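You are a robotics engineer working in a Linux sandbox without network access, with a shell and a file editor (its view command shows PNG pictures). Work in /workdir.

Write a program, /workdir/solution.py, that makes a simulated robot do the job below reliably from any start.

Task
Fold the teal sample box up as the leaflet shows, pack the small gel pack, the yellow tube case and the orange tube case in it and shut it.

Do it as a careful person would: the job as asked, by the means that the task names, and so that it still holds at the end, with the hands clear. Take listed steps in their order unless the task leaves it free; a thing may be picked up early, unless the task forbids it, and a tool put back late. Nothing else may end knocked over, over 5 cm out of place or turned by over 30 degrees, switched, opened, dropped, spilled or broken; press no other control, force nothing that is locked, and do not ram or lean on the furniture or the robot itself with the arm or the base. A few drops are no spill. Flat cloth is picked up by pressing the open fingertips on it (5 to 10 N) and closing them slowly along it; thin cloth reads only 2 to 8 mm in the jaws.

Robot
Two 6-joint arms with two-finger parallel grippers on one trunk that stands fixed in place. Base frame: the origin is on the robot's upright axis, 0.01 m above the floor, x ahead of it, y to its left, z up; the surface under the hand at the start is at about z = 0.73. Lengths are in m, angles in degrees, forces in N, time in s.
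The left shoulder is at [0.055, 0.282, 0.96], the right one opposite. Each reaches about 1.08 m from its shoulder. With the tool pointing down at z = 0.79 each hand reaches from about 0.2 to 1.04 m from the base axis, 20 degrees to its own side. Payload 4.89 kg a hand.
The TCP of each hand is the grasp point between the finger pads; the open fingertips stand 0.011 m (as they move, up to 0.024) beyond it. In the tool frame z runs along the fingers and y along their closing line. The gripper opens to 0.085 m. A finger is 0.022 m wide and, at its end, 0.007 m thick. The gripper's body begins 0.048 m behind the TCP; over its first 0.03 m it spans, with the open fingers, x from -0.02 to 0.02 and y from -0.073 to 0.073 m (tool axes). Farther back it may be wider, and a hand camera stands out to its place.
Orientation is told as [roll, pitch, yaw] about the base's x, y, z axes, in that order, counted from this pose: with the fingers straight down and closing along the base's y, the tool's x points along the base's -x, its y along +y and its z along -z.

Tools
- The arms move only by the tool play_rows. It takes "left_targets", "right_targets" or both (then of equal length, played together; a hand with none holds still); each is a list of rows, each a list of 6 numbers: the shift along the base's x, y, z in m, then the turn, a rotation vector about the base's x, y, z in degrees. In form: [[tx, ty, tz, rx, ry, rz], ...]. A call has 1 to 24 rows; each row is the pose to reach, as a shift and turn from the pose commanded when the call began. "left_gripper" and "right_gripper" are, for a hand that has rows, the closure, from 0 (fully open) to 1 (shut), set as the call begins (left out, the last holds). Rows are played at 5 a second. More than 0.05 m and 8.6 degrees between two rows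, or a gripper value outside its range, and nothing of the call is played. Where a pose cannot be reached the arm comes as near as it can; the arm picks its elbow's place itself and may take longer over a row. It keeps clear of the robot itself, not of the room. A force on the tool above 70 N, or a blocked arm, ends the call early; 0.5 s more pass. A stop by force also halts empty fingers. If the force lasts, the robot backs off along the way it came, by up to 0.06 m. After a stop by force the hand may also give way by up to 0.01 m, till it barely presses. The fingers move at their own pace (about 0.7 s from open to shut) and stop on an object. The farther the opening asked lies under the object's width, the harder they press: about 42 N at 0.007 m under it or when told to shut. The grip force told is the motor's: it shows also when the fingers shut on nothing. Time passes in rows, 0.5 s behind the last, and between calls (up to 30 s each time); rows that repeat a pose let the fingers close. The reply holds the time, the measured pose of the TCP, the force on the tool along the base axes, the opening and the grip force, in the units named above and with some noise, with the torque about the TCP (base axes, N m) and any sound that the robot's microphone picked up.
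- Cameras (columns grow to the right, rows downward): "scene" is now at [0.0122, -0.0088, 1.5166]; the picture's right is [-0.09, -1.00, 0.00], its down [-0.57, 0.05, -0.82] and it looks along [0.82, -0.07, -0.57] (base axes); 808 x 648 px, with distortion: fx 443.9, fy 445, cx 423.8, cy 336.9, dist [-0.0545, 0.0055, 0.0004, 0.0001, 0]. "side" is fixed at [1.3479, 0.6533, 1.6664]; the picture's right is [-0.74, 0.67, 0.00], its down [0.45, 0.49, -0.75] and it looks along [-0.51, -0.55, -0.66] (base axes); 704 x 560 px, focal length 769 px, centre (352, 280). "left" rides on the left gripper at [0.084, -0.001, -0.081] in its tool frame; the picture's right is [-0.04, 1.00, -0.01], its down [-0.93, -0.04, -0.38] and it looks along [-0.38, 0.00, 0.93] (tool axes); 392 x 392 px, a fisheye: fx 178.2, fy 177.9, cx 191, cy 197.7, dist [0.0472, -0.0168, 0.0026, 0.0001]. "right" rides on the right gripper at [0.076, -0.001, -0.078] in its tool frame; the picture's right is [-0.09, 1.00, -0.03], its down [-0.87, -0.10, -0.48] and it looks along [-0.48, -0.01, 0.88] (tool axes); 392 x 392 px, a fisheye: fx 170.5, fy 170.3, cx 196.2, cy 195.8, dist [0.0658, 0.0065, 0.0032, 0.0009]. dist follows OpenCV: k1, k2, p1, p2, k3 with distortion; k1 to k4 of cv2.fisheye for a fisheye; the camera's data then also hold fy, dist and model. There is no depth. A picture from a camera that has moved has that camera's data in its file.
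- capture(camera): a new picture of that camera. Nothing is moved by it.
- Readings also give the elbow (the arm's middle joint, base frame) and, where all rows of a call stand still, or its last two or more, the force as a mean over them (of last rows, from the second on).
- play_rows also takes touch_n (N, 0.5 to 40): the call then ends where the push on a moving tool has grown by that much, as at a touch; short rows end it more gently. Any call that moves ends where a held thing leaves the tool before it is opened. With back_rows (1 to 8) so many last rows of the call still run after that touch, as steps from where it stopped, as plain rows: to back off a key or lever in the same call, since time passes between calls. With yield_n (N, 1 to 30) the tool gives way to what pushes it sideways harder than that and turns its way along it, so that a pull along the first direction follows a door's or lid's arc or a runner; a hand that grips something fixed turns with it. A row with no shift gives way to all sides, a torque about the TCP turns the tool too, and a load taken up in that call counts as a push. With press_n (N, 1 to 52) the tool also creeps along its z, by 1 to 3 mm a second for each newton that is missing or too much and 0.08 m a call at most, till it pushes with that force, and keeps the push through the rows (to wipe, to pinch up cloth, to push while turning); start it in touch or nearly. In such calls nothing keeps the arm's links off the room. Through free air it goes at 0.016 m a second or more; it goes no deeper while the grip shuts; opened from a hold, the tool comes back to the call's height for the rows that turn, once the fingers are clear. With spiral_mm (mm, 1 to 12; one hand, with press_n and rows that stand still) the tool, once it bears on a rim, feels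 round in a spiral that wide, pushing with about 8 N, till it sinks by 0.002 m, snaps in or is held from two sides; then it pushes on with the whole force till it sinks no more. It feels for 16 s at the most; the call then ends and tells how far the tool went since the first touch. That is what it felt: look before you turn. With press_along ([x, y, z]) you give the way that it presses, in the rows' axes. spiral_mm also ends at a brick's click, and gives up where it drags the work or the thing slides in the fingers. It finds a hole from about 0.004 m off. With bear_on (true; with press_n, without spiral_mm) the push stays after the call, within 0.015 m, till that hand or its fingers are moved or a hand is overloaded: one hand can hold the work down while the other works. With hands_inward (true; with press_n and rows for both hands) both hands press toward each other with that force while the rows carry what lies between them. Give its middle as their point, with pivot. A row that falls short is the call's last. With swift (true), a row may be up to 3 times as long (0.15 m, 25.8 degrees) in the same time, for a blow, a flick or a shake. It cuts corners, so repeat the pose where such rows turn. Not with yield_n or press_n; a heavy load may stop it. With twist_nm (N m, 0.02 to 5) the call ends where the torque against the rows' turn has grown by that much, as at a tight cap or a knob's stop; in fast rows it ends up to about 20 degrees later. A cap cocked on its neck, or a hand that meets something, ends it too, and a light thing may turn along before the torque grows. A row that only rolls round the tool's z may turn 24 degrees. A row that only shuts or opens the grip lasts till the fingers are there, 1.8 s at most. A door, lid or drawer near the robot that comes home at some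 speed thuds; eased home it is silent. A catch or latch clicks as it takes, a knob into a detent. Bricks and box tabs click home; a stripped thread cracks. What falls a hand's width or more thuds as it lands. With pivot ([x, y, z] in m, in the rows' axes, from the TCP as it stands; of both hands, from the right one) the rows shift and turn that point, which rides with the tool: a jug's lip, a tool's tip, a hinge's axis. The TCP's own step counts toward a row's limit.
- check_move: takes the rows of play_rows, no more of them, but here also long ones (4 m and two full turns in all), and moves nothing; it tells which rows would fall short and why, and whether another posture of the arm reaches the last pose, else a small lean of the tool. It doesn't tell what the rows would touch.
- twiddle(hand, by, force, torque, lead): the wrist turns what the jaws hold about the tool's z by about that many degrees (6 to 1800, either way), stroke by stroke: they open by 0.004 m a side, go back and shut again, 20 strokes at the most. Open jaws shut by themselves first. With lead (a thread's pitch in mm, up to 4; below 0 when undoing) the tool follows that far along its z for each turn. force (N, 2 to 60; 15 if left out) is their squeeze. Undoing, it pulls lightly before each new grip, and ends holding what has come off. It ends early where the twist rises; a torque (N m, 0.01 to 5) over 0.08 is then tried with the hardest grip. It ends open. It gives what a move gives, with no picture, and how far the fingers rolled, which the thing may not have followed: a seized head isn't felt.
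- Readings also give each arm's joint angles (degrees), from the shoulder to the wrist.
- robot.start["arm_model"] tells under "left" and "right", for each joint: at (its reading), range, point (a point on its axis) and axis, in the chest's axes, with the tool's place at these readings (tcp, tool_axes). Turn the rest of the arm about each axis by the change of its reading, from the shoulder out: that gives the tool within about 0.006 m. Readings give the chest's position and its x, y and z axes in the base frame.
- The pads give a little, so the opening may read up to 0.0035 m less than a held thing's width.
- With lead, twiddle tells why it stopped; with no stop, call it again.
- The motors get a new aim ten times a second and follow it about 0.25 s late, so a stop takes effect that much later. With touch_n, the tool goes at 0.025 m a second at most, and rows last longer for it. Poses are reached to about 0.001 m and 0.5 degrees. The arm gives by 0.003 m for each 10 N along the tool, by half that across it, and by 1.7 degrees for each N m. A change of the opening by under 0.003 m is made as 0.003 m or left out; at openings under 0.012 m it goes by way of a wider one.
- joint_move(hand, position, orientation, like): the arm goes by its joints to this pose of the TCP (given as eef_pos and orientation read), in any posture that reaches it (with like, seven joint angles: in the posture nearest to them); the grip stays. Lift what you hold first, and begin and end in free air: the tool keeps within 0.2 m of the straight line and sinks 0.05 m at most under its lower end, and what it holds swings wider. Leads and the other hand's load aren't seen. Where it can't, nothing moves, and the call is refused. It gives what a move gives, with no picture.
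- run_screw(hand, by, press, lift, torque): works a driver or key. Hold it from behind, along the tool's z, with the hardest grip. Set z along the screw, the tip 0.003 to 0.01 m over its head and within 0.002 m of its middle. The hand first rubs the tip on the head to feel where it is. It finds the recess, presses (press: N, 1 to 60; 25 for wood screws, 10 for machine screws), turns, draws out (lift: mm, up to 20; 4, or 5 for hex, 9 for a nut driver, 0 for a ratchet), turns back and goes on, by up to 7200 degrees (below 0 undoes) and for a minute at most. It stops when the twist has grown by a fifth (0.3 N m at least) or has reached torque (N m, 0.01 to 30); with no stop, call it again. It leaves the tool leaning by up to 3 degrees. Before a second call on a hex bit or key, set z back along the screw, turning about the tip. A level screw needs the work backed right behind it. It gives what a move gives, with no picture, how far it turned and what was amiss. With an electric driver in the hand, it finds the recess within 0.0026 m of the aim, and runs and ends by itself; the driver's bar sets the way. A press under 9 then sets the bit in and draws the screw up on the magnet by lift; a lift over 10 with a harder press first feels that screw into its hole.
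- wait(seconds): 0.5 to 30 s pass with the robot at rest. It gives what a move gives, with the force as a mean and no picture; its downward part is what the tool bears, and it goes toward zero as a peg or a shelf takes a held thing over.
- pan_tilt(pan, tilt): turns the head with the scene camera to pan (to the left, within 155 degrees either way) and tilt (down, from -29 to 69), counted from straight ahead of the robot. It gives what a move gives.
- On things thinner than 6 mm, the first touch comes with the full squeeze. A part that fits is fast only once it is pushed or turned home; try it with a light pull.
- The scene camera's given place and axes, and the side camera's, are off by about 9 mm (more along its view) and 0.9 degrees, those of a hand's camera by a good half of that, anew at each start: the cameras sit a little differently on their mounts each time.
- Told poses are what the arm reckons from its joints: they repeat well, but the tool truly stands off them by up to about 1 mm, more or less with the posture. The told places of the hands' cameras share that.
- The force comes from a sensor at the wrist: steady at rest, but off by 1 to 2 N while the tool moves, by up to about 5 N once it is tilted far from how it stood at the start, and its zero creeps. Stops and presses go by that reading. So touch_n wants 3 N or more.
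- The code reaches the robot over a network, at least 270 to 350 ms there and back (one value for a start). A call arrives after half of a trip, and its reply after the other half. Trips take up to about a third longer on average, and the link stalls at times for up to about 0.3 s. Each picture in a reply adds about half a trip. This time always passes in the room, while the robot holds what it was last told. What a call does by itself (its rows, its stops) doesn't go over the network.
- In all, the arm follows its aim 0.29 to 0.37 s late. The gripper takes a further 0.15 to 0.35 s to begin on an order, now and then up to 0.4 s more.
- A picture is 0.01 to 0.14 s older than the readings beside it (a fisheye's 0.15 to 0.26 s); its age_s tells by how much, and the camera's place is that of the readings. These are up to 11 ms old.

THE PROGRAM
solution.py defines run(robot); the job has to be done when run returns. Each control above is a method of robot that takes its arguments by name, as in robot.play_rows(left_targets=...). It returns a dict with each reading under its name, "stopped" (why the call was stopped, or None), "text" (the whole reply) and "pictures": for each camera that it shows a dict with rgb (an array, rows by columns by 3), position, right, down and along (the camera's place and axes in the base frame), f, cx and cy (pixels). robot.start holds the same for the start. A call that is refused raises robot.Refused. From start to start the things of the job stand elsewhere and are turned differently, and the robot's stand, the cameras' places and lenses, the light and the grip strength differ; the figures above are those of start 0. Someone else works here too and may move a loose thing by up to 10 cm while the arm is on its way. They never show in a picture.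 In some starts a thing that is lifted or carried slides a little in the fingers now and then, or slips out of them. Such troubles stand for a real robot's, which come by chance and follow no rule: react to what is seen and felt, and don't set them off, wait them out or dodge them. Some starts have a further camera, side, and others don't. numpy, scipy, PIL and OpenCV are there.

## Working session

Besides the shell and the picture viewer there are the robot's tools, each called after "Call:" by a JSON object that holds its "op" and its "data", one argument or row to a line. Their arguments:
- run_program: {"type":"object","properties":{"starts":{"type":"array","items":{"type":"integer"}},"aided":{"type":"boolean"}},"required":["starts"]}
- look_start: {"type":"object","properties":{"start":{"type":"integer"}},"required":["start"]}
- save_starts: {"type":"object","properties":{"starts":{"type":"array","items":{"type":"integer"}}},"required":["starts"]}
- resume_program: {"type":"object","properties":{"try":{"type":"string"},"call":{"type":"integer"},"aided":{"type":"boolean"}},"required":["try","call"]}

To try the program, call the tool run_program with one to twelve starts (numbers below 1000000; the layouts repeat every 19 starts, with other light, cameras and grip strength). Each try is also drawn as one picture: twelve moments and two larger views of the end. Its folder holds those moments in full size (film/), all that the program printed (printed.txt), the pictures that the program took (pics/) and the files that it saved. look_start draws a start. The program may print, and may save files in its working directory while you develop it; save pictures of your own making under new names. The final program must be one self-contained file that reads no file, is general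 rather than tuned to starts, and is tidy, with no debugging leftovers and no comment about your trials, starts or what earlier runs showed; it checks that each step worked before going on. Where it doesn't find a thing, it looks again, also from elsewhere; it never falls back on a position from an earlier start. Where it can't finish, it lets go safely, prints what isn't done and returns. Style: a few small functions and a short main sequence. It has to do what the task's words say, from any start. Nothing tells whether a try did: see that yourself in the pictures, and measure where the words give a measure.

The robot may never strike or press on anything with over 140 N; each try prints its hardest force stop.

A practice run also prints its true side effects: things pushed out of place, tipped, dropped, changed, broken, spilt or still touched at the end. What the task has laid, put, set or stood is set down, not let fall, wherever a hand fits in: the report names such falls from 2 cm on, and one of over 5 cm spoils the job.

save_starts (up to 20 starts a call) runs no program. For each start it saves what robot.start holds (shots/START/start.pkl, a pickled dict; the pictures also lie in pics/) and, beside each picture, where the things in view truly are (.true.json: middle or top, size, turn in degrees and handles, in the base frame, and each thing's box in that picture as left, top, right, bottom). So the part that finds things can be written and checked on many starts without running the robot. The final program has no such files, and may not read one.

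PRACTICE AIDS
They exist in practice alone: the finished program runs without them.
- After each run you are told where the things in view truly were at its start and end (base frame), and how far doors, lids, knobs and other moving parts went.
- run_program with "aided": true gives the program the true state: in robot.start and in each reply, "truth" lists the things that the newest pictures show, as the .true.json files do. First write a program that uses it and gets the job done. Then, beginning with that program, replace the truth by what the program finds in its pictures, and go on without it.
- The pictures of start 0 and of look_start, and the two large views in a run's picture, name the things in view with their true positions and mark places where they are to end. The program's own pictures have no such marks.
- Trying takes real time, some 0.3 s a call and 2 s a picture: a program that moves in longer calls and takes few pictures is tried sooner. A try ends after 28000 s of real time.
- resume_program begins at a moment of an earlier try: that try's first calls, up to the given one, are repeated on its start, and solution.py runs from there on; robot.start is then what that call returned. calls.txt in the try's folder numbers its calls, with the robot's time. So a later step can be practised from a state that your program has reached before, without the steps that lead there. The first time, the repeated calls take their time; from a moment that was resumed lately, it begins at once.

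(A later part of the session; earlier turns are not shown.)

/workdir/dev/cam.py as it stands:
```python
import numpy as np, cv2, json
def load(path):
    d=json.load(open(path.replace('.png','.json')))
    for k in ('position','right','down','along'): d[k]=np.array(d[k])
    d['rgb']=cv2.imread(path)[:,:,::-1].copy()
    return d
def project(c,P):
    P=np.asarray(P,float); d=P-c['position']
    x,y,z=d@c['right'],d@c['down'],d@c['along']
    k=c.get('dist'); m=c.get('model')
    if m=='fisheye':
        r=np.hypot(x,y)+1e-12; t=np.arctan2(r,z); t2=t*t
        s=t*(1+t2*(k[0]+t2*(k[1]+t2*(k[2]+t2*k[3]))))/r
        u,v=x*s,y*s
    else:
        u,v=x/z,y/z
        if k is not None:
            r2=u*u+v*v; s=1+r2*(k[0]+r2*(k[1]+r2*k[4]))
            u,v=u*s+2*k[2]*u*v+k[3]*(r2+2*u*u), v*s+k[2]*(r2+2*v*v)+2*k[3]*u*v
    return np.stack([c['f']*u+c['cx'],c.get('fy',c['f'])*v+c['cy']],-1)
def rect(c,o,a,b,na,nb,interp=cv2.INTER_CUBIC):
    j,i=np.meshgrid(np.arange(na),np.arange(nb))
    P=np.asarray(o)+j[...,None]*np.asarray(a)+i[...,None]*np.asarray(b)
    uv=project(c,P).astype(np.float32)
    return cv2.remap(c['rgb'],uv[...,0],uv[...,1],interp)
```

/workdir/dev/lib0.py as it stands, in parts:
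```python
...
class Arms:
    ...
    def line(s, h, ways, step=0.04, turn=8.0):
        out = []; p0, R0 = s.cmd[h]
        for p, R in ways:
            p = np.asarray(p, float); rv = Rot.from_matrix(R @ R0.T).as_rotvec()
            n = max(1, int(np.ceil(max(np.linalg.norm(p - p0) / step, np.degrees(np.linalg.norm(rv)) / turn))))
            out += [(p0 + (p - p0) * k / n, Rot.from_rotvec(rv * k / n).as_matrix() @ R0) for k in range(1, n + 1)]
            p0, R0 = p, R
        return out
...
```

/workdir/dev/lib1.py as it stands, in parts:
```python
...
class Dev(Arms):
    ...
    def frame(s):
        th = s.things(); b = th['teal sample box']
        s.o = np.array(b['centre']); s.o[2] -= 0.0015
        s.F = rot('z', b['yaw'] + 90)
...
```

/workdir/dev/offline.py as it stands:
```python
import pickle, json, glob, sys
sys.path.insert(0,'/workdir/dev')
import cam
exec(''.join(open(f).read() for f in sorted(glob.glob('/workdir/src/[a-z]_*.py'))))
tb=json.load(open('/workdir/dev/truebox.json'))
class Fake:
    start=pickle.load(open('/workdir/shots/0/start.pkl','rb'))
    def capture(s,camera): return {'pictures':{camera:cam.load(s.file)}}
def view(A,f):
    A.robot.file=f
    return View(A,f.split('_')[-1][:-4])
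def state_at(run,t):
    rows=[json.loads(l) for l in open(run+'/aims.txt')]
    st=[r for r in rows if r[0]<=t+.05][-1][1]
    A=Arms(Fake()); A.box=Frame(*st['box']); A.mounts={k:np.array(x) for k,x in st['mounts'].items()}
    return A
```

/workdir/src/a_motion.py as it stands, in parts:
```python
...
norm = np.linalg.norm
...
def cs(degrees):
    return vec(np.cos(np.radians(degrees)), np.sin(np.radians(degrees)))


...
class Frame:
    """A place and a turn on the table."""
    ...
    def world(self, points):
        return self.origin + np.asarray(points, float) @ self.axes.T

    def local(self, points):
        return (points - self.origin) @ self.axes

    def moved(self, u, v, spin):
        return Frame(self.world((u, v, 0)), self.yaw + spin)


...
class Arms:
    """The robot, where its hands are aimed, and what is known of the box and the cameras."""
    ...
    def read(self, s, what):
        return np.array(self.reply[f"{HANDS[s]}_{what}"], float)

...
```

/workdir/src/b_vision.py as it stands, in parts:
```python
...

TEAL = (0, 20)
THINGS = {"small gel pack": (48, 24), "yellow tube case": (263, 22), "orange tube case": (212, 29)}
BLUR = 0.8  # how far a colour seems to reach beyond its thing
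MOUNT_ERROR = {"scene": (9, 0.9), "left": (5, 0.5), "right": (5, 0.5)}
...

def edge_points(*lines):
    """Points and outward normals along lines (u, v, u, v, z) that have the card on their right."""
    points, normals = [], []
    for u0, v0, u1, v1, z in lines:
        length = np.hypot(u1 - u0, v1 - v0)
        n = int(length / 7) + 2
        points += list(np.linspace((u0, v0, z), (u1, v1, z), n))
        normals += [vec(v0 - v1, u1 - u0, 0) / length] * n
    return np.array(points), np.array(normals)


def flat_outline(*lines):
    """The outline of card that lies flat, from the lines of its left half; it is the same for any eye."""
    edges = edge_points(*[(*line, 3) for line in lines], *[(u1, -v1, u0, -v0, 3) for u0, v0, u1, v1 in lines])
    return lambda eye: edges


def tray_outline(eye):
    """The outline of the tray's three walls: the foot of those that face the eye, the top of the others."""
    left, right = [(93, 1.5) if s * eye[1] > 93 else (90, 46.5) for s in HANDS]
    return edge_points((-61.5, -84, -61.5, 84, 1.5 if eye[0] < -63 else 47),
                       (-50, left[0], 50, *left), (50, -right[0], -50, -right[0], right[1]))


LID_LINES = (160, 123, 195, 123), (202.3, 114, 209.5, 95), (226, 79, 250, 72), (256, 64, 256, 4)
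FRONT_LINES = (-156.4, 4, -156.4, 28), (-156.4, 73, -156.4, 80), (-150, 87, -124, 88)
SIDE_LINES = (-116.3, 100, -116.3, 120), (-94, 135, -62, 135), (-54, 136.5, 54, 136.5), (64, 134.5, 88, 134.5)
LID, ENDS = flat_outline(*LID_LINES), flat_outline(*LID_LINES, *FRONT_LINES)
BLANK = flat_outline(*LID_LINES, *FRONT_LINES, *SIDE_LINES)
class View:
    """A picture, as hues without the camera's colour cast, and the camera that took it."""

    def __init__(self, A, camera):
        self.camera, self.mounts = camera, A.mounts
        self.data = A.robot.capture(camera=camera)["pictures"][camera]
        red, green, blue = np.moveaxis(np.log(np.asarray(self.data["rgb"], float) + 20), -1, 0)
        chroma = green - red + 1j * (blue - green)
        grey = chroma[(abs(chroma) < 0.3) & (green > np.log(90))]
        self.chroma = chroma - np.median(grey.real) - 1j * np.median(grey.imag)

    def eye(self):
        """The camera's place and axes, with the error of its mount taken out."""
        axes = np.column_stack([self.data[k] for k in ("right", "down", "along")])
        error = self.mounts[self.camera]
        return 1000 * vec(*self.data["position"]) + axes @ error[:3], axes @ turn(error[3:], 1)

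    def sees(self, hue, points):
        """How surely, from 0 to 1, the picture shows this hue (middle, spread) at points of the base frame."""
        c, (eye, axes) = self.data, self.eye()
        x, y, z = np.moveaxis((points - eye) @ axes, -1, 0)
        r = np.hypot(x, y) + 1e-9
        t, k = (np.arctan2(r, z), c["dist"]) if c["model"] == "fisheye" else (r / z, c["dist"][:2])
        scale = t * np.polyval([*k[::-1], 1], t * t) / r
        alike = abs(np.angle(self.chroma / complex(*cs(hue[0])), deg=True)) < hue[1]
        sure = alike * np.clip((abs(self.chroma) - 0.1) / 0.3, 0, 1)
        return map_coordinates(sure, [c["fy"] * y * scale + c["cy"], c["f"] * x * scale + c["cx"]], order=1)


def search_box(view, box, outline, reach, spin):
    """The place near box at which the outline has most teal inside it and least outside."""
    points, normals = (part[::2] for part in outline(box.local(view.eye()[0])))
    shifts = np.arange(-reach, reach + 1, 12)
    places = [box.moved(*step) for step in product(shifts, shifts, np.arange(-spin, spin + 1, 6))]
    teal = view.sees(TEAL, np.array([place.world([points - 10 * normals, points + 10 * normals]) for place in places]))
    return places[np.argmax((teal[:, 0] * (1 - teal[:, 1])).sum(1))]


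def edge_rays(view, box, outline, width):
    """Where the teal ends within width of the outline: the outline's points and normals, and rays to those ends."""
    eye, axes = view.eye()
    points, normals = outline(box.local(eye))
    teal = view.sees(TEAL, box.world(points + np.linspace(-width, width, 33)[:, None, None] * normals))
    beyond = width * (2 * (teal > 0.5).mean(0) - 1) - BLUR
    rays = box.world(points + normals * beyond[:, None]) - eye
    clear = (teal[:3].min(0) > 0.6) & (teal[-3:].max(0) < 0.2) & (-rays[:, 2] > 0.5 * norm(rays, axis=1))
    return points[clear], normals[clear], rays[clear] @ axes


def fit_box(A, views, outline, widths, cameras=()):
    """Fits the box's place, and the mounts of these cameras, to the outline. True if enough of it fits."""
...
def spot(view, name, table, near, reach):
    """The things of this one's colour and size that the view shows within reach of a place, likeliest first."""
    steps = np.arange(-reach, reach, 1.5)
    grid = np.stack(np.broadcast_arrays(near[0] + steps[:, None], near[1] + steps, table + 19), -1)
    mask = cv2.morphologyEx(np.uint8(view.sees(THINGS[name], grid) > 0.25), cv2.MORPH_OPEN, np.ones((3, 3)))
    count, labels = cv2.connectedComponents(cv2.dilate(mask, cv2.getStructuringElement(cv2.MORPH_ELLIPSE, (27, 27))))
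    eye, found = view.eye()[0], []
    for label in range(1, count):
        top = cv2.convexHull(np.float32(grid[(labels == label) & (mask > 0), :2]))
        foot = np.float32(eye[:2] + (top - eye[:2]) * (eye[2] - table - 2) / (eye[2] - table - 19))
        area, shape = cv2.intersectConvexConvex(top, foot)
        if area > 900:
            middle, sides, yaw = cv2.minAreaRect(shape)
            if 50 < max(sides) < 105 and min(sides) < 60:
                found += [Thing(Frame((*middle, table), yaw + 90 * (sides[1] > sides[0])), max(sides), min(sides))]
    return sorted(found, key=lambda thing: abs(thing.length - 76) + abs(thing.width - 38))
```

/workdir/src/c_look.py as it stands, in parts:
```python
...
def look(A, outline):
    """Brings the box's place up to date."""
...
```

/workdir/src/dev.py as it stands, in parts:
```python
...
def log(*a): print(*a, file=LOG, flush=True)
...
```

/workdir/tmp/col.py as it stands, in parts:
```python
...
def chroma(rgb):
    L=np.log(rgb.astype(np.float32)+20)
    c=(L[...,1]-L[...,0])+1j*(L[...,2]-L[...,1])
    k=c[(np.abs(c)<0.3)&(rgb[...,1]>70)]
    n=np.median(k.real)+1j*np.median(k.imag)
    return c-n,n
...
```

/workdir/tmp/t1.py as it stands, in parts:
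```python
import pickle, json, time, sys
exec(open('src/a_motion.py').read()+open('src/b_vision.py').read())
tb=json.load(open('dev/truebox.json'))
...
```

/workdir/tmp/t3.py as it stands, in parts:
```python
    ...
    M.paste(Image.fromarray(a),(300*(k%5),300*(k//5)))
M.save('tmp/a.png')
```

```bash
cd /workdir; for k in 10 15 4; do echo == $k; grep -E "spot.*yel" runs/048_start$k/log.txt | tail -n +3 | head -9 | cut -c1-170; done; python3 - <<'EOF'
import glob,json,re
for k in (10,15,4):
    run='runs/048_start%d'%k
    fs=sorted(glob.glob(run+'/pics/*.png'))
    print(k,[f.split('/')[-1][:-4] for f in fs[-45:]][:32])
print(open(fs[-1][:-4]+'.json').read()[:600])
EOF
```

```text
== 10
      spot right yel (-117 -218) y62 83x40.4 ERR (-0.9 0.2 10.9) y0.2 (38 81 21)
      spot right yel 
      spot scene yel (19 -55) y0 65x38.5 (-192 -16) y86 85x17.1 ERR (-15.0 0.7 13.9) y-0.5 (38 81 21)
      spot right yel 
      spot left yel (-69 -431) y46 77x56.4 ERR (321.1 209.7 13.9) y43.8 (38 81 21)
      spot right yel 
      spot right yel (316 344) y73 80x26.7 (-438 414) y-80 65x18.1 ERR (-470.6 185.9 13.9) y16.3 (38 81 21)
      spot left yel 
      spot scene yel (20 -55) y0 68x39.2 ERR (-16.5 0.5 13.9) y-0.4 (38 81 21)
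== 15
      spot right yel (158 -282) y75 78x37.9 (73 -119) y-69 102x34.6 ERR (-1.9 -0.3 10.5) y-0.5 (35 75 20)
      spot right yel 
      spot scene yel (13 -56) y0 71x38.2 ERR (-10.2 0.8 13.5) y-1.3 (35 75 20)
      spot right yel 
      spot left yel (-247 -396) y85 80x56.7 (-140 -246) y44 105x56.7 ERR (361.8 -218.8 13.5) y4.2 (35 75 20)
      spot right yel 
      spot right yel 
      spot scene yel (13 -56) y-1 71x38.7 ERR (-10.3 0.7 13.5) y-0.3 (35 75 20)
      spot right yel 
== 4
      spot left yel 
      spot right yel (33 -235) y20 73x35.6 (-511 -324) y81 101x16.8 ERR (0.3 -1.0 9.2) y-0.6 (32 69 19)
      spot right yel (33 -237) y19 72x35.7 ERR (0.5 1.2 9.2) y0.5 (32 69 19)
      spot right yel (-5 -61) y19 96x50.8 ERR (11.5 0.3 9.2) y-19.6 (32 69 19)
      spot scene yel (17 -59) y-1 63x34.2 ERR (-11.0 1.0 12.2) y0.6 (32 69 19)
      spot right yel (-2 -71) y-0 90x59.8 ERR (7.6 13.2 12.2) y-0.3 (32 69 19)
      spot right yel (-1 -69) y1 91x57.1 ERR (6.3 11.5 12.2) y-1.1 (32 69 19)
      spot right yel 
      spot scene yel (16 -75) y-2 61x37.8 ERR (-10.9 2.0 12.2) y2.4 (32 69 19)
10 ['144_right', '187_scene', '188_left', '189_right', '194_scene', '195_left', '196_right', '206_scene', '207_left', '208_right', '270_scene', '272_left', '281_scene', '282_left', '283_right', '290_scene', '291_left', '292_right', '293_left', '295_scene', '297_right', '302_scene', '303_left', '304_right', '311_scene', '312_left', '313_right', '314_right', '316_scene', '318_right', '320_left', '322_right']
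15 ['110_right', '119_scene', '120_left', '121_right', '164_scene', '165_left', '166_right', '171_scene', '172_left', '173_right', '183_scene', '184_left', '185_right', '242_scene', '244_left', '255_scene', '256_left', '257_right', '264_scene', '265_left', '266_right', '267_left', '269_scene', '271_right', '276_scene', '277_left', '278_right', '285_scene', '286_left', '287_right', '288_right', '290_scene']
4 ['334_scene', '335_left', '336_right', '337_right', '339_scene', '341_right', '347_scene', '348_left', '349_right', '356_scene', '357_left', '358_right', '359_right', '361_scene', '363_right', '365_right', '367_left', '368_right', '370_scene', '372_right', '374_left', '375_right', '377_scene', '379_right', '381_right', '383_left', '385_right', '387_right', '393_scene', '394_left', '395_right', '402_scene']
{"position": [0.5982, 0.1018, 0.9381], "right": [-0.192, 0.9807, -0.0344], "down": [0.8657, 0.1858, 0.4649], "along": [0.4624, 0.0595, -0.8847], "f": 169.6, "cx": 189.4, "cy": 194.8, "fy": 169.4, "dist": [0.0541, 0.0054, 0.0024, 0.0008], "model": "fisheye", "age_s": 0.193}
```

```bash
cd /workdir && cat > tmp/m.py <<'EOF'
exec(open('/workdir/dev/offline.py').read())
from PIL import Image
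import glob
f4=sorted(glob.glob('runs/048_start4/pics/*.png'))
print([f.split('/')[-1][:-4] for f in f4[-75:-45]])
tiles=[]
for run,f in (('runs/048_start10','314_right'),('runs/048_start15','288_right'),('runs/048_start4','337_right')):
    A=state_at(run,400); v=view(A,run+'/pics/'+f+'.png')
    rgb=np.asarray(v.data['rgb'])
    hue=THINGS['yellow tube case']
    alike = abs(np.angle(v.chroma / complex(*cs(hue[0])), deg=True)) < hue[1]
    sure = alike * np.clip((abs(v.chroma) - 0.1) / 0.3, 0, 1)
    tiles.append(np.vstack([rgb,np.repeat(np.uint8(255*sure)[...,None],3,2)]))
Image.fromarray(np.hstack(tiles)).save('tmp/a.png')
EOF
python3 tmp/m.py
```

```text
['193_right', '203_scene', '204_left', '205_right', '261_scene', '263_left', '272_scene', '273_left', '274_right', '281_scene', '282_left', '283_right', '284_left', '286_scene', '287_left', '288_right', '290_right', '295_scene', '296_left', '297_right', '304_scene', '305_left', '306_right', '307_right', '309_scene', '311_right', '313_right', '325_scene', '326_left', '327_right']
```

View /workdir/tmp/a.png

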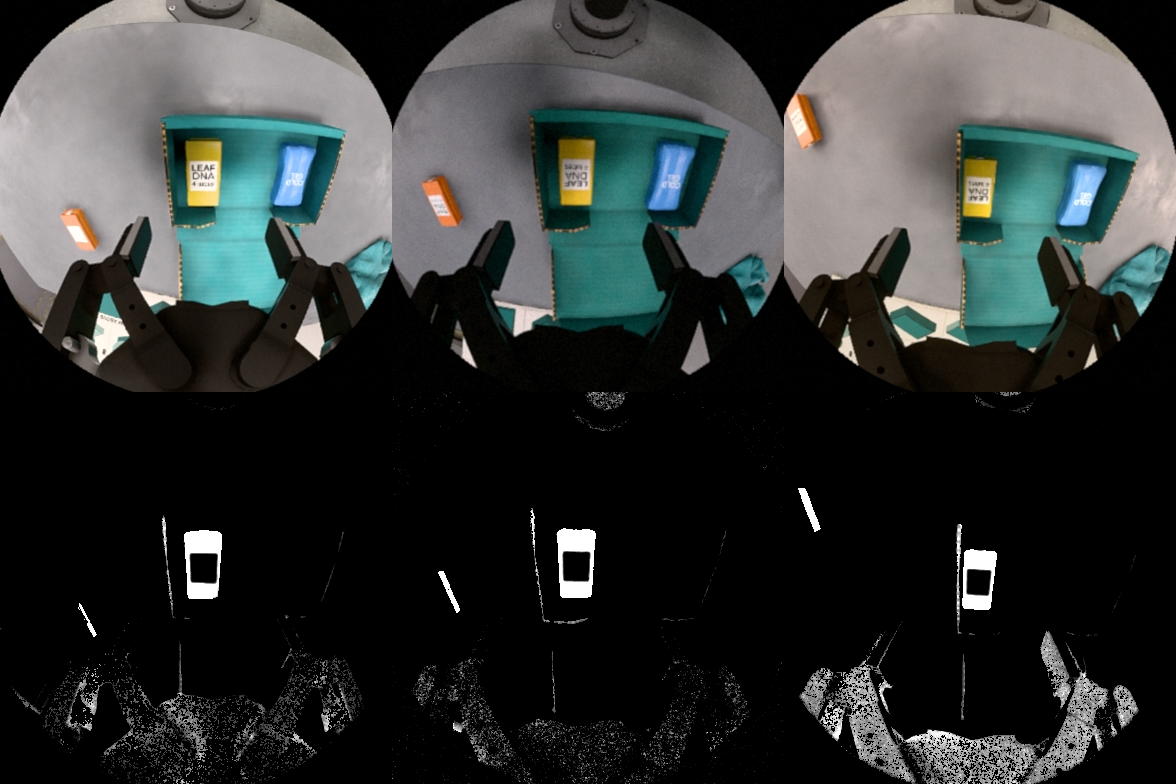

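```bash
cd /workdir && cat > tmp/col2.py <<'EOF'
exec(open('/workdir/dev/offline.py').read())
from PIL import Image, ImageDraw
import glob
# 2-D histograms of chroma for hand pictures and scene pictures
def hist(files):
    H=np.zeros((400,400))
    for f in files:
        A=Arms(Fake()); v=view(A,f); c=v.chroma.ravel()
        H+=np.histogram2d(-c.imag,c.real,bins=400,range=[[-1.5,2.5],[-2,2]])[0]
    return np.uint8(np.clip(np.log1p(H)*38,0,255))
hand=[f for r in glob.glob('runs/048_start*') for f in sorted(glob.glob(r+'/pics/*_right.png')+glob.glob(r+'/pics/*_left.png'))[::2]]
scene=glob.glob('shots/*/pics/*_scene.png')+[f for r in glob.glob('runs/048_start*') for f in sorted(glob.glob(r+'/pics/*_scene.png'))[::4]]
im=Image.fromarray(np.hstack([hist(hand),hist(scene)])).convert('RGB').resize((1400,700),Image.NEAREST); d=ImageDraw.Draw(im)
for o in (0,700):
    for x in np.arange(-1.5,2,.5): d.line([(o+(x+2)*175,0),(o+(x+2)*175,700)],fill=(70,0,0)); d.text((o+(x+2)*175,2),'%.1f'%x,fill=(255,255,0))
    for y in np.arange(-2,1.5,.5): d.line([(o,(1.5-y)*175),(o+700,(1.5-y)*175)],fill=(70,0,0)); d.text((o+2,(1.5-y)*175),'%.1f'%y,fill=(255,255,0))
im.save('tmp/a.png'); print(len(hand),len(scene))
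EOF
python3 tmp/col2.py
```

```text
260 114
```

View /workdir/tmp/a.png

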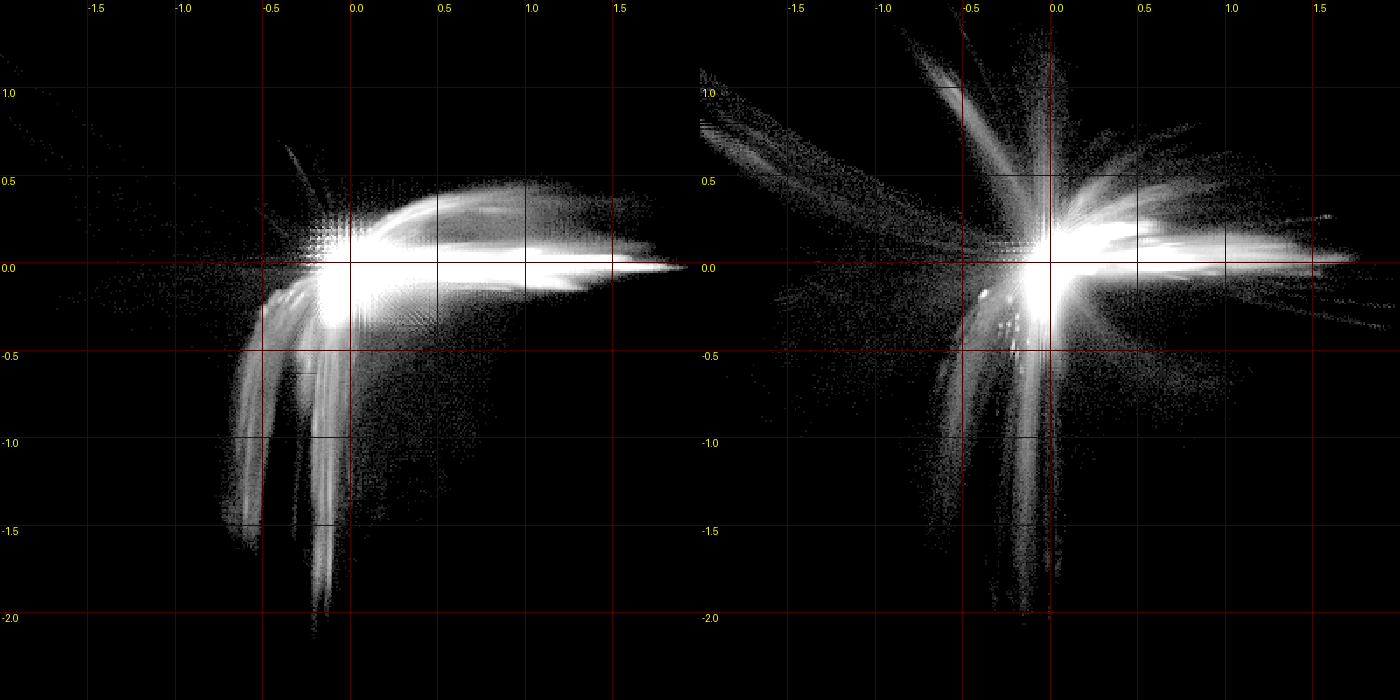

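```bash
cd /workdir && cp -r src tmp/src_048 && python3 - <<'EOF'
p='src/b_vision.py'; t=open(p).read()
t=t.replace('''TEAL = (0, 20)
THINGS = {"small gel pack": (48, 24), "yellow tube case": (263, 22), "orange tube case": (212, 29)}
''','''# Colours are told by g, the logarithm of green over red, and b, that of blue over green.
THINGS = {"small gel pack": lambda g, b: (0.45 * g < b) & (b < 3 * g) & (g + b > 0.26),
          "yellow tube case": lambda g, b: (-0.3 < g) & (g < 0.1) & (b < -0.4),
          "orange tube case": lambda g, b: (g < np.maximum(b / 2 - 0.14, -0.36)) & (b < 0)}
''')
t=t.replace('''def edge_points(''','''def teal(g, b):
    return (abs(b) < 0.36 * g) * np.clip((g - 0.1) / 0.3, 0, 1)


def edge_points(''',1)
t=t.replace('''        red, green, blue = np.moveaxis(np.log(np.asarray(self.data["rgb"], float) + 20), -1, 0)
        chroma = green - red + 1j * (blue - green)
        grey = chroma[(abs(chroma) < 0.3) & (green > np.log(90))]
        self.chroma = chroma - np.median(grey.real) - 1j * np.median(grey.imag)
''','''        light = np.log(np.asarray(self.data["rgb"], float) + 20)
        tint = np.diff(light)
        grey = (norm(tint, axis=2) < 0.3) & (light[..., 1] > np.log(90))
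        self.tint = np.moveaxis(tint - np.median(tint[grey], axis=0), -1, 0)
''').replace('"""A picture, as hues without the camera\'s colour cast,','"""A picture without its colour cast,')
t=t.replace('''    def sees(self, hue, points):
        """How surely, from 0 to 1, the picture shows this hue (middle, spread) at points of the base frame."""''','''    def sees(self, colour, points):
        """How surely, from 0 to 1, the picture shows this colour at points of the base frame."""''')
t=t.replace('''        alike = abs(np.angle(self.chroma / complex(*cs(hue[0])), deg=True)) < hue[1]
        sure = alike * np.clip((abs(self.chroma) - 0.1) / 0.3, 0, 1)
        return map_coordinates(sure, [c["fy"] * y * scale + c["cy"], c["f"] * x * scale + c["cx"]], order=1)
''','''        pixels = c["fy"] * y * scale + c["cy"], c["f"] * x * scale + c["cx"]
        return map_coordinates(colour(*self.tint).astype(float), pixels, order=1)
''')
t=t.replace('''    teal = view.sees(TEAL, np.array([place.world([points - 10 * normals, points + 10 * normals]) for place in places]))
    return places[np.argmax((teal[:, 0] * (1 - teal[:, 1])).sum(1))]''','''    card = view.sees(teal, np.array([place.world([points - 10 * normals, points + 10 * normals]) for place in places]))
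    return places[np.argmax((card[:, 0] * (1 - card[:, 1])).sum(1))]''')
t=t.replace("teal = view.sees(TEAL, box.world","card = view.sees(teal, box.world").replace("(teal > 0.5)","(card > 0.5)").replace("(teal[:3]","(card[:3]").replace("(teal[-3:]","(card[-3:]")
t=t.replace("np.uint8(view.sees(THINGS[name], grid) > 0.25), cv2.MORPH_OPEN, np.ones((3, 3)))","np.uint8(view.sees(THINGS[name], grid) > 0.5), cv2.MORPH_OPEN, np.ones((5, 5)))").replace("(27, 27)","(31, 31)")
t=t.replace("LID, ENDS = flat_outline(*LID_LINES), flat_outline(*LID_LINES, *FRONT_LINES)","ENDS = flat_outline(*LID_LINES, *FRONT_LINES)")
open(p,'w').write(t)
EOF
cat > tmp/t4.py <<'EOF'
exec(open('/workdir/dev/offline.py').read())
import re
# saved starts: scene camera against the truth
bad=0
for k in range(38):
    A=Arms(Fake()); f='shots/%d/pics/000_scene.png'%k; v=view(A,f)
    T=json.load(open(f[:-4]+'.true.json')); T=T if isinstance(T,list) else T.get('things',T)
    T={t['name']:t for t in T}; b=1000*np.array(tb[str(k)][:3]); out=[]
    for n in THINGS:
        s=[q for q in spot(v,n,b[2]-1.5,b,480) if abs(q.frame.origin[0]-b[0])<255]
        if n not in T: out+=['%s hidden(%d)'%(n[:3],len(s))]; continue
        e=[norm(q.frame.origin[:2]-1000*np.array(T[n]['centre'][:2])) for q in s]
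        if not s or e[0]>45 or len(s)>1: out+=['%s %s'%(n[:3],['%.0f:%.0fx%.0f'%(x,q.length,q.width) for x,q in zip(e,s)])]
    if out: print(k,out)
EOF
python3 tmp/t4.py; grep -n "LID\b" src/*.py | head
```

```text
2 ['yel []']
6 ["yel ['25:77x37', '344:99x17']"]
9 ['yel []']
10 ['yel []']
11 ['yel []']
13 ['yel []']
15 ["yel ['7:77x37', '376:105x18']"]
20 ['yel []']
21 ['yel []']
32 ['yel []']
36 ['yel []']
src/dev.py:7:SHORT = {'left side':'LS','right side':'RS','left front ear':'LFE','right front ear':'RFE','left back ear':'LBE','right back ear':'RBE','front wall':'FW','wall top':'WT','inner wall':'IW','back wall':'BW','lid':'LID','left lid wing':'LW','right lid wing':'RW','lid flap':'FL'}
```

```bash
cd /workdir && cat > tmp/m.py <<'EOF'
exec(open('/workdir/dev/offline.py').read())
from PIL import Image
tiles=[]
for k in map(int,sys.argv[2:]):
    A=Arms(Fake()); f='shots/%d/pics/000_scene.png'%k; v=view(A,f)
    T=json.load(open(f[:-4]+'.true.json')); T=T if isinstance(T,list) else T.get('things',T)
    n=[n for n in THINGS if n.startswith(sys.argv[1])][0]
    t=[t for t in T if t['name']==n][0]
    x,y=cam.project(cam.load(f),np.array([t['centre']]))[0].astype(int); sl=np.s_[y-35:y+35,x-35:x+35]
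    rgb=np.asarray(v.data['rgb'])[sl]; m=np.uint8(255*THINGS[n](*v.tint))[sl]
    tiles.append(np.vstack([rgb,np.repeat(m[...,None],3,2)]))
    g,b=v.tint[0][sl],v.tint[1][sl]; br=(rgb.min(2)<230)&(rgb[...,1]>200)&(b<-.15)&(g>-.3)
    print(k, np.percentile(b[br],[10,50,90]).round(2) if br.any() else '')
a=np.hstack(tiles); Image.fromarray(a).resize((a.shape[1]*2,a.shape[0]*2),Image.NEAREST).save('tmp/a.png')
EOF
python3 tmp/m.py yel 2 9 10 11 13 20 21 32 36
```

```text
2 [-0.4  -0.32 -0.2 ]
9 [-0.39 -0.31 -0.19]
10 [-0.42 -0.37 -0.24]
11 [-0.4  -0.35 -0.2 ]
13 [-0.43 -0.37 -0.21]
20 [-0.34 -0.24 -0.18]
21 [-0.77 -0.23 -0.18]
32 [-0.26 -0.21 -0.17]
36 [-0.33 -0.29 -0.2 ]
```

View /workdir/tmp/a.png

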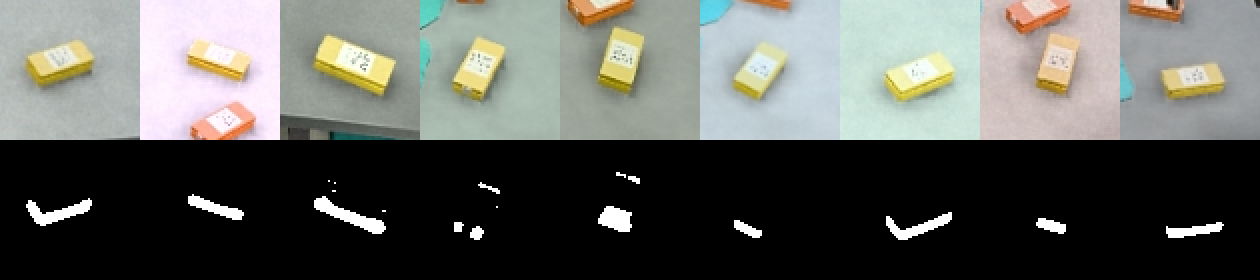

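```bash
cd /workdir && python3 - <<'EOF'
p='src/b_vision.py'; t=open(p).read()
a=t.index('# Colours are told'); b=t.index('BLUR =')
t=t[:a]+'''# Colours are told by g, the logarithm of green over red, by b, that of blue over green, and by the green's strength.
THINGS = {
    "small gel pack": lambda g, b, light: (0.45 * g < b) & (b < 3 * g) & (g + b > 0.26),
    "yellow tube case": lambda g, b, light: (np.maximum(b / 2, -0.3) < g) & (g < -b / 5) & (b < -0.1 - 16 / light),
    "orange tube case": lambda g, b, light: (g < np.clip(b / 1.8, -0.36, -0.15)) & (b < 0) & (light > 60),
}
'''+t[b:]
t=t.replace("def teal(g, b):","def teal(g, b, light):")
a=t.index('        light = np.log(np.asarray'); b=t.index('    def eye(')
t=t[:a]+'''        rgb = np.asarray(self.data["rgb"], float) + 20
        tint, self.light = np.diff(np.log(rgb)), rgb[..., 1]
        grey = (norm(tint, axis=2) < 0.3) & (self.light > 90)
        self.tint = np.moveaxis(tint - np.median(tint[grey], axis=0), -1, 0)

'''+t[b:]
t=t.replace("colour(*self.tint)","colour(*self.tint, self.light)")
t=t.replace("50 < max(sides) < 105 and min(sides) < 60","50 < max(sides) < 105 and 22 < min(sides) < 60")
open(p,'w').write(t)
EOF
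python3 tmp/t4.py
cat > tmp/t5.py <<'EOF'
# compares old and new spot() on the pictures of a batch
exec(open('/workdir/dev/offline.py').read())
import re
old={}; exec(''.join(open(f).read() for f in sorted(glob.glob('/workdir/tmp/src_048/[a-z]_*.py'))),old)
for run in sorted(glob.glob('runs/048_start*')):
    calls={int(l.split()[0]):(float(l.split()[1]),l.split()[3]) for l in open(run+'/calls.txt') if l[0].isdigit()}
    caps=[n for n,c in calls.items() if c[1]=='capture']; fs=[f for f in sorted(glob.glob(run+'/pics/*.png')) if '/000_' not in f]
    names=[]
    for l in open(run+'/log.txt'):
        if l.startswith('      spot'): names+=[l.split()[2]]
        elif l.startswith('      fit'): names+=[None]*len(re.findall(r'\d+\+\d+/',l))
    assert len(names)==len(fs)==len(caps),(len(names),len(fs),len(caps))
    out=[]
    for n,f,c in zip(names,fs,caps):
        if not n: continue
        A=state_at(run,calls[c][0]); n=[x for x in THINGS if x.startswith(n)][0]; v=view(A,f); vo=old['View'](A,v.camera)
        near,reach=(A.box.origin,480) if v.camera=='scene' else (A.aim[1][0]*0+v.eye()[0]+v.eye()[1][:,2]*200,180)
        a,b=spot(v,n,A.box.origin[2],near,reach),old['spot'](vo,n,A.box.origin[2],near,reach)
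        d=lambda s:' '.join('%.0f,%.0f:%.0fx%.0f'%(*A.box.local(q.frame.origin)[:2],q.length,q.width) for q in s)
        if len(a)!=1 or not b or norm(a[0].frame.origin-b[0].frame.origin)>2.5 or abs(a[0].width-b[0].width)>3.2: print(run[9:],f.split('/')[-1][:-4],n[:3],'new',d(a),'| old',d(b[:1]))
        else: out+=[a[0].width-b[0].width]
    print(run[9:],len(out),'dw %.1f'%np.mean(out))
EOF
python3 tmp/t5.py
```

```text
Traceback (most recent call last):
  File "/workdir/tmp/t5.py", line 12, in <module>
    assert len(names)==len(fs)==len(caps),(len(names),len(fs),len(caps))
           ^^^^^^^^^^^^^^^^^^^^^^^^^^^^^^
AssertionError: (35, 36, 36)
```

```bash
cd /workdir && sed -i 's/    names=\[\]/    names=[None]/' tmp/t5.py && python3 tmp/t5.py
```

```text
start1 3 dw -0.1
start10 270_scene sma new 42,207:84x42 -411,336:92x41 -468,-342:94x44 | old 42,207:85x44
start10 314_right yel new 7,-54:82x39 | old 
start10 318_right yel new 8,-55:83x38 | old 
start10 320_left yel new  | old 
start10 322_right yel new  | old 
start10 324_right yel new  | old 
start10 326_left yel new  | old 
start10 329_scene yel new 19,-56:63x36 | old 20,-55:68x39
start10 331_right yel new 8,-55:83x40 | old 
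start10 333_left yel new  | old 
start10 334_right yel new  | old 
start10 336_left yel new  | old 
start10 339_scene yel new 20,-56:66x36 | old 21,-55:68x39
start10 341_right yel new 7,-55:82x40 | old 
start10 343_left yel new  | old 
start10 345_right yel new  | old 
start10 347_right yel new  | old 
start10 349_right yel new 8,-56:83x40 | old 
start10 11 dw -0.7
start11 020_scene sma new -288,-518:67x36 -119,212:69x43 | old -124,210:80x44
start11 2 dw -0.5
start12 15 dw -0.8
start15 020_scene yel new 96,-276:80x43 -269,-369:102x30 | old 95,-277:80x43
start15 288_right yel new 6,-54:76x37 | old 
start15 292_right yel new 6,-54:76x38 | old 
start15 294_left yel new  | old 
start15 296_right yel new  | old 
start15 298_right yel new  | old -292,-313:93x33
start15 302_right yel new 6,-55:76x38 | old 
start15 304_left yel new  | old 
start15 305_right yel new  | old 
start15 307_scene yel new 14,-56:70x36 -201,-372:94x32 | old 13,-56:71x39
start15 309_right yel new 6,-55:75x38 | old 
start15 313_right yel new 7,-55:76x36 | old 
start15 315_right yel new  | old -285,-179:86x41
start15 10 dw -1.2
start16 021_scene sma new -343,318:77x37 56,191:81x43 | old 56,192:81x45
start16 023_scene sma new -343,318:77x37 56,191:81x43 | old 56,192:81x45
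start16 044_scene sma new -344,318:76x37 57,208:84x42 | old 56,208:84x43
start16 3 dw 0.1
start2 6 dw 0.1
start3 045_scene sma new 16,204:78x40 -405,347:103x30 | old 16,204:80x42
start3 046_scene yel new -48,-283:73x34 | old -49,-283:76x39
start3 288_scene yel new 18,-287:75x34 | old 17,-287:75x39
start3 18 dw -0.7
start4 044_scene yel new -35,-231:76x36 | old 
start4 261_scene sma new -408,396:65x43 22,210:88x47 -493,-298:56x46 | old -408,396:66x43
start4 286_scene yel new 33,-237:75x35 | old 
start4 287_left yel new  | old 
start4 288_right yel new  | old -366,-270:81x39
start4 307_right yel new 8,-58:70x34 | old -1,-71:93x59
start4 309_scene yel new 15,-59:58x30 | old 17,-59:63x34
start4 311_right yel new 7,-59:70x35 | old -5,-70:95x60
start4 313_right yel new 8,-58:69x34 | old 
start4 337_right yel new 8,-74:67x33 | old -2,-78:102x42
start4 341_right yel new 7,-74:69x34 | old -5,-78:94x42
start4 359_right yel new 7,-74:68x33 | old 
start4 363_right yel new 7,-74:69x33 | old -0,-77:96x40
start4 365_right yel new 8,-77:68x38 | old -2,-77:91x41
start4 367_left yel new  | old 
start4 368_right yel new  | old 
start4 372_right yel new 7,-74:68x33 | old 
start4 374_left yel new  | old -164,211:58x26
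start4 375_right yel new  | old 
start4 379_right yel new 7,-74:68x33 | old -3,-78:101x41
start4 381_right yel new 7,-75:68x34 | old 
start4 383_left yel new  | old 
start4 385_right yel new 7,-74:68x33 | old -2,-77:97x41
start4 387_right yel new 8,-75:67x34 | old 0,-78:84x41
start4 405_right yel new 7,-75:68x33 | old -3,-78:92x40
start4 409_right yel new 6,-75:69x34 | old 
start4 411_right yel new 7,-78:69x39 | old -3,-78:91x40
start4 429_right yel new 8,-75:68x34 | old -4,-78:93x40
start4 13 dw -1.0
start7 12 dw -0.1
start8 022_scene ora new 61,-251:80x46 | old 61,-250:79x42
start8 11 dw -0.5
start9 278_scene yel new 164,-259:75x36 -272,-56:72x23 | old 163,-260:74x35
start9 11 dw -0.1
```

```bash
cd /workdir && cat > dev/fits.py <<'EOF'
exec(open('/workdir/dev/offline.py').read())
import re
def fits(run):
    """yields (A with the box before the fit, true frame, picture files, is tray, log line)"""
    fs=[f for f in sorted(glob.glob(run+'/pics/*.png')) if '/000_' not in f][1:]
    rows=[json.loads(l)[1] for l in open(run+'/aims.txt')]; i=0; tray=False; who=''
    for l in open(run+'/log.txt'):
        if l.startswith('      spot'): fs.pop(0)
        elif l.startswith('      fit'):
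            n=len(re.findall(r'\d+\+\d+/',l)); files,fs=fs[:n],fs[n:]
            before,after=rows[i-1],rows[i]; i+=1
            if n==3 and 'ERR' in l:
                A=Arms(Fake()); A.box=Frame(*before['box']); A.mounts={k:np.array(x) for k,x in before['mounts'].items()}
                m,e=[[float(x) for x in re.search(k+r' \(([^)]*)\)',l)[1].split()] for k in ('moved','ERR')]
                F=A.box.moved(*m); T=Frame(F.origin,F.yaw-e[3]).moved(-e[0],-e[1],0)
                yield A,T,files,tray,who,e
        elif not l.startswith('      '):
            i+=1; who=l.split()[1]; tray|='lock_front' in l
EOF
cat > tmp/t6.py <<'EOF'
exec(open('/workdir/dev/fits.py').read())
from collections import defaultdict
D=defaultdict(list)
for run in sorted(glob.glob('runs/048_start*')):
    if run.endswith('start1'): continue
    for A,T,files,tray,who,e in fits(run):
        if not tray: continue
        for f in files:
            v=view(A,f); points,normals,rays=edge_rays(v,T,tray_outline,6); eye,axes=v.eye()
            eye,rays=T.local(eye),rays@axes.T@T.axes
            miss=((eye+rays*(points-eye)[:,2:]/rays[:,2:]-points)*normals).sum(1)
            for nm,nv in (('front',(-1,0)),('left',(0,1)),('right',(0,-1))):
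                k=normals[:,:2]@nv>.9
                if k.sum()>4: D[v.camera,nm,'foot' if points[k][0,2]<9 else 'top','' if v.camera=='scene' else who[:9]].append(np.median(miss[k]))
for k in sorted(D): print(k,len(D[k]),'%.1f +- %.1f'%(np.mean(D[k]),np.std(D[k])))
EOF
python3 tmp/t6.py
```

```text
('left', 'front', 'foot', 'fold_back') 5 0.3 +- 0.8
('left', 'front', 'foot', 'pack_one') 24 0.4 +- 0.8
('left', 'front', 'foot', 'swing_lid') 3 -0.1 +- 0.8
('left', 'front', 'top', 'look_from') 3 0.2 +- 1.1
('left', 'front', 'top', 'pack_one') 1 -0.7 +- 0.0
('left', 'front', 'top', 'swing_lid') 2 1.7 +- 0.2
('left', 'left', 'foot', 'fold_box') 9 -2.4 +- 0.5
('left', 'left', 'foot', 'look_from') 9 -1.7 +- 0.8
('left', 'left', 'foot', 'pack_one') 16 -2.8 +- 1.8
('left', 'left', 'foot', 'swing_lid') 2 -1.5 +- 0.1
('left', 'left', 'top', 'fold_back') 5 -0.6 +- 0.4
('left', 'left', 'top', 'pack_one') 16 -0.8 +- 0.9
('left', 'left', 'top', 'swing_lid') 3 -0.3 +- 0.8
('left', 'right', 'top', 'fold_back') 5 -2.2 +- 0.7
('left', 'right', 'top', 'pack_one') 18 -1.9 +- 0.9
('left', 'right', 'top', 'swing_lid') 3 -3.5 +- 1.3
('right', 'front', 'foot', 'fold_back') 4 0.1 +- 0.8
('right', 'front', 'foot', 'pack_one') 36 0.2 +- 0.7
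('right', 'front', 'foot', 'swing_lid') 2 0.3 +- 0.2
('right', 'front', 'top', 'fold_box') 1 -0.2 +- 0.0
('right', 'front', 'top', 'look_from') 4 1.0 +- 0.6
('right', 'front', 'top', 'pack_one') 1 1.6 +- 0.0
('right', 'front', 'top', 'swing_lid') 3 1.3 +- 0.3
('right', 'left', 'top', 'fold_back') 4 -1.5 +- 0.8
('right', 'left', 'top', 'pack_one') 30 -1.3 +- 0.6
('right', 'left', 'top', 'swing_lid') 4 -2.6 +- 1.1
('right', 'right', 'foot', 'fold_box') 9 -1.6 +- 0.7
('right', 'right', 'foot', 'look_from') 9 -1.4 +- 0.7
('right', 'right', 'foot', 'pack_one') 8 -2.1 +- 1.1
('right', 'right', 'foot', 'swing_lid') 3 -0.5 +- 0.4
('right', 'right', 'top', 'fold_back') 4 -0.6 +- 0.7
('right', 'right', 'top', 'pack_one') 30 -1.4 +- 0.9
('right', 'right', 'top', 'swing_lid') 2 -1.3 +- 0.4
('scene', 'front', 'foot', '') 80 0.1 +- 0.7
('scene', 'left', 'foot', '') 7 -1.7 +- 0.6
('scene', 'left', 'top', '') 68 -1.1 +- 0.8
('scene', 'right', 'foot', '') 15 -0.9 +- 1.0
('scene', 'right', 'top', '') 63 -2.3 +- 1.2
```

```bash
cd /workdir && sed -i 's/\[(93, 1.5) if s \* eye\[1\] > 93 else (90, 46.5) for s in HANDS\]/[(91.3, 1.5) if s * eye[1] > 93 else (88.5, 46.5) for s in HANDS]/' src/b_vision.py && cat > tmp/t7.py <<'EOF'
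exec(open('/workdir/dev/fits.py').read())
E={True:[],False:[]}
for run in sorted(glob.glob('runs/%s_start*'%sys.argv[1])):
    for A,T,files,tray,who,e in fits(run):
        views=[view(A,f) for f in files]; ok=fit_box(A,views,tray_outline if tray else ENDS,(16,9,5))
        e=np.r_[T.local(A.box.origin)[:2],A.box.yaw-T.yaw]; E[tray].append(e)
        if not ok or norm(e[:2])>2 or abs(e[2])>1: print(run[9:],files[0].split('/')[-1][:3],who,tray,ok,e.round(1))
for k,e in E.items(): print(k,len(e),np.mean(e,0).round(2),np.std(e,0).round(2))
EOF
python3 tmp/t7.py 048
```

```text
start1 166 look_from_aside True False [ 6.  -0.3 -0. ]
start1 187 look_from_aside True False [-6.3 -0.5  0.3]
start15 183 fold_back_wall True True [-1.5  1.5  0. ]
start15 255 pack_one True True [-1.5  1.4  0.5]
start15 264 pack_one True True [-1.8  1.6  0.5]
start4 325 pack_one True True [  8.3 -16.7   0.4]
start4 334 pack_one True False [ -0.6 -28.5   0.5]
start4 347 pack_one True False [ 2.5 -5.8 -0. ]
start4 356 pack_one True False [ -1.1 -20.8   0.5]
start4 393 pack_one True True [  8.2 -14.2   0.1]
start4 402 pack_one True False [ -0.2 -20.8  -0.3]
start4 417 pack_one True False [ -9.1 -17.1   0.6]
start4 426 pack_one True False [ -0.6 -20.8   0. ]
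True 86 [-0.13 -1.52  0.01] [1.96 5.68 0.23]
False 85 [ 0.06  0.27 -0.  ] [0.52 0.44 0.18]
```

```bash
cd /workdir && cat > tmp/t8.py <<'EOF'
exec(open('/workdir/dev/fits.py').read())
rng=np.random.default_rng(0); n=0; bad=0
V=View
for run in sorted(glob.glob('runs/%s_start*'%sys.argv[1]))[1:]:
    for A,T,files,tray,who,e in list(fits(run))[1::2]:
        View=V; views={f.split('_')[-1][:-4]:view(A,f) for f in files}; View=lambda A,c:views[c]
        d=rng.choice([12,18,25,40,80]); A.box=Frame((*T.origin[:2],A.box.origin[2]),T.yaw).moved(*d*cs(rng.uniform(0,360)),rng.normal()*d/6)
        try: look(A,tray_outline if tray else ENDS); ok=True
        except Trouble: ok=False
        e=np.r_[T.local(A.box.origin)[:2],A.box.yaw-T.yaw]; n+=1
        if not ok or norm(e[:2])>2.6 or abs(e[2])>1: print(run[9:],files[0].split('/')[-1][:3],who,tray,d,ok,e.round(1))
print(n)
EOF
time python3 tmp/t8.py 048
```

```text
78
real	0m19.604s
user	0m19.229s
sys	0m0.486s
```

```bash
cd /workdir && cat dev/ik.py; python3 - <<'EOF'
import pickle,numpy as np
s=pickle.load(open('/workdir/shots/11/start.pkl','rb'))
m=s['arm_model']['left']
print({k:v for k,v in m.items() if k!='joints'})
for j in m['joints']: print(j)
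EOF
```

```text
import numpy as np
from scipy.spatial.transform import Rotation as Ro
def rot(a,t):
    K=np.array([[0,-a[2],a[1]],[a[2],0,-a[0]],[-a[1],a[0],0]])
    return np.eye(3)+np.sin(t)*K+(1-np.cos(t))*K@K
class Arm:
    def __init__(s,start,h):
        m=start['arm_model'][h]; k=[0,1,3,4,5,6]
        s.at=np.radians(m['at'])[k]; s.lim=np.radians(m['range'])[k]
        c=1000*np.array(start['chest position'])
        s.P=1000*np.array(m['point'])[k]+c; s.A=np.array(m['axis'])[k]; s.A/=np.linalg.norm(s.A,axis=1)[:,None]
        s.tcp=1000*np.array(m['tcp'])+c; s.R=Ro.from_matrix(np.array(m['tool_axes']).T).as_matrix()
        s.q=np.radians(start[h+'_joint angles'])[k]
    def fk(s,q):
        R=np.eye(3); t=np.zeros(3); P=[]; A=[]
        for p,a,d in zip(s.P,s.A,q-s.at):
            P.append(R@p+t); A.append(R@a)
            r=rot(a,d); t=t+R@(p-r@p); R=R@r
        return R@s.tcp+t,R@s.R,np.array(P),np.array(A)
    def ik(s,p,R,q=None):
        q=s.q.copy() if q is None else q.copy()
        for i in range(60):
            p0,R0,P,A=s.fk(q)
            e=np.r_[p-p0,300*Ro.from_matrix(R@R0.T).as_rotvec()]
            if np.linalg.norm(e)<0.05: break
            J=np.r_[np.cross(A,p0-P).T,300*A.T]
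            d=np.linalg.solve(J.T@J+25*np.eye(6),J.T@e)
            d*=min(1,0.3/np.abs(d).max())
            q=np.clip(q+d,s.lim[:,0],s.lim[:,1])
        return q,np.linalg.norm(e)
{'at': [4.64, 18.31, 0.0, 86.54, 104.92, 90.05, 4.56], 'range': [[-170.0, 170.0], [-95.0, 112.0], [0.0, 0.0], [2.0, 164.0], [-66.0, 273.0], [-170.0, 170.0], [-175.0, 175.0]], 'point': [[0.06, 0.42, 0.0], [0.0489, 0.2824, 0.0], [0.0489, 0.2824, 0.0], [0.1925, 0.4022, 0.4035], [0.5702, 0.3716, 0.303], [0.5599, 0.245, 0.303], [0.6597, 0.237, 0.2031]], 'axis': [[0.0, 0.0, -1.0], [0.0808, 0.9967, 0.0], [0.0, 0.0, 0.0], [0.0808, 0.9967, 0.0], [-0.0808, -0.9967, 0.0], [0.9967, -0.0808, 0.0012], [-0.0012, -0.0008, 1.0]], 'slides': [False, False, False, False, False, False, False], 'tcp': [0.6599, 0.2371, 0.0611], 'tool_axes': [[-1.0, 0.0014, -0.0012], [0.0014, 1.0, 0.0008], [0.0012, 0.0008, -1.0]]}Traceback (most recent call last):
  File "<stdin>", line 5, in <module>
KeyError: 'joints'
```

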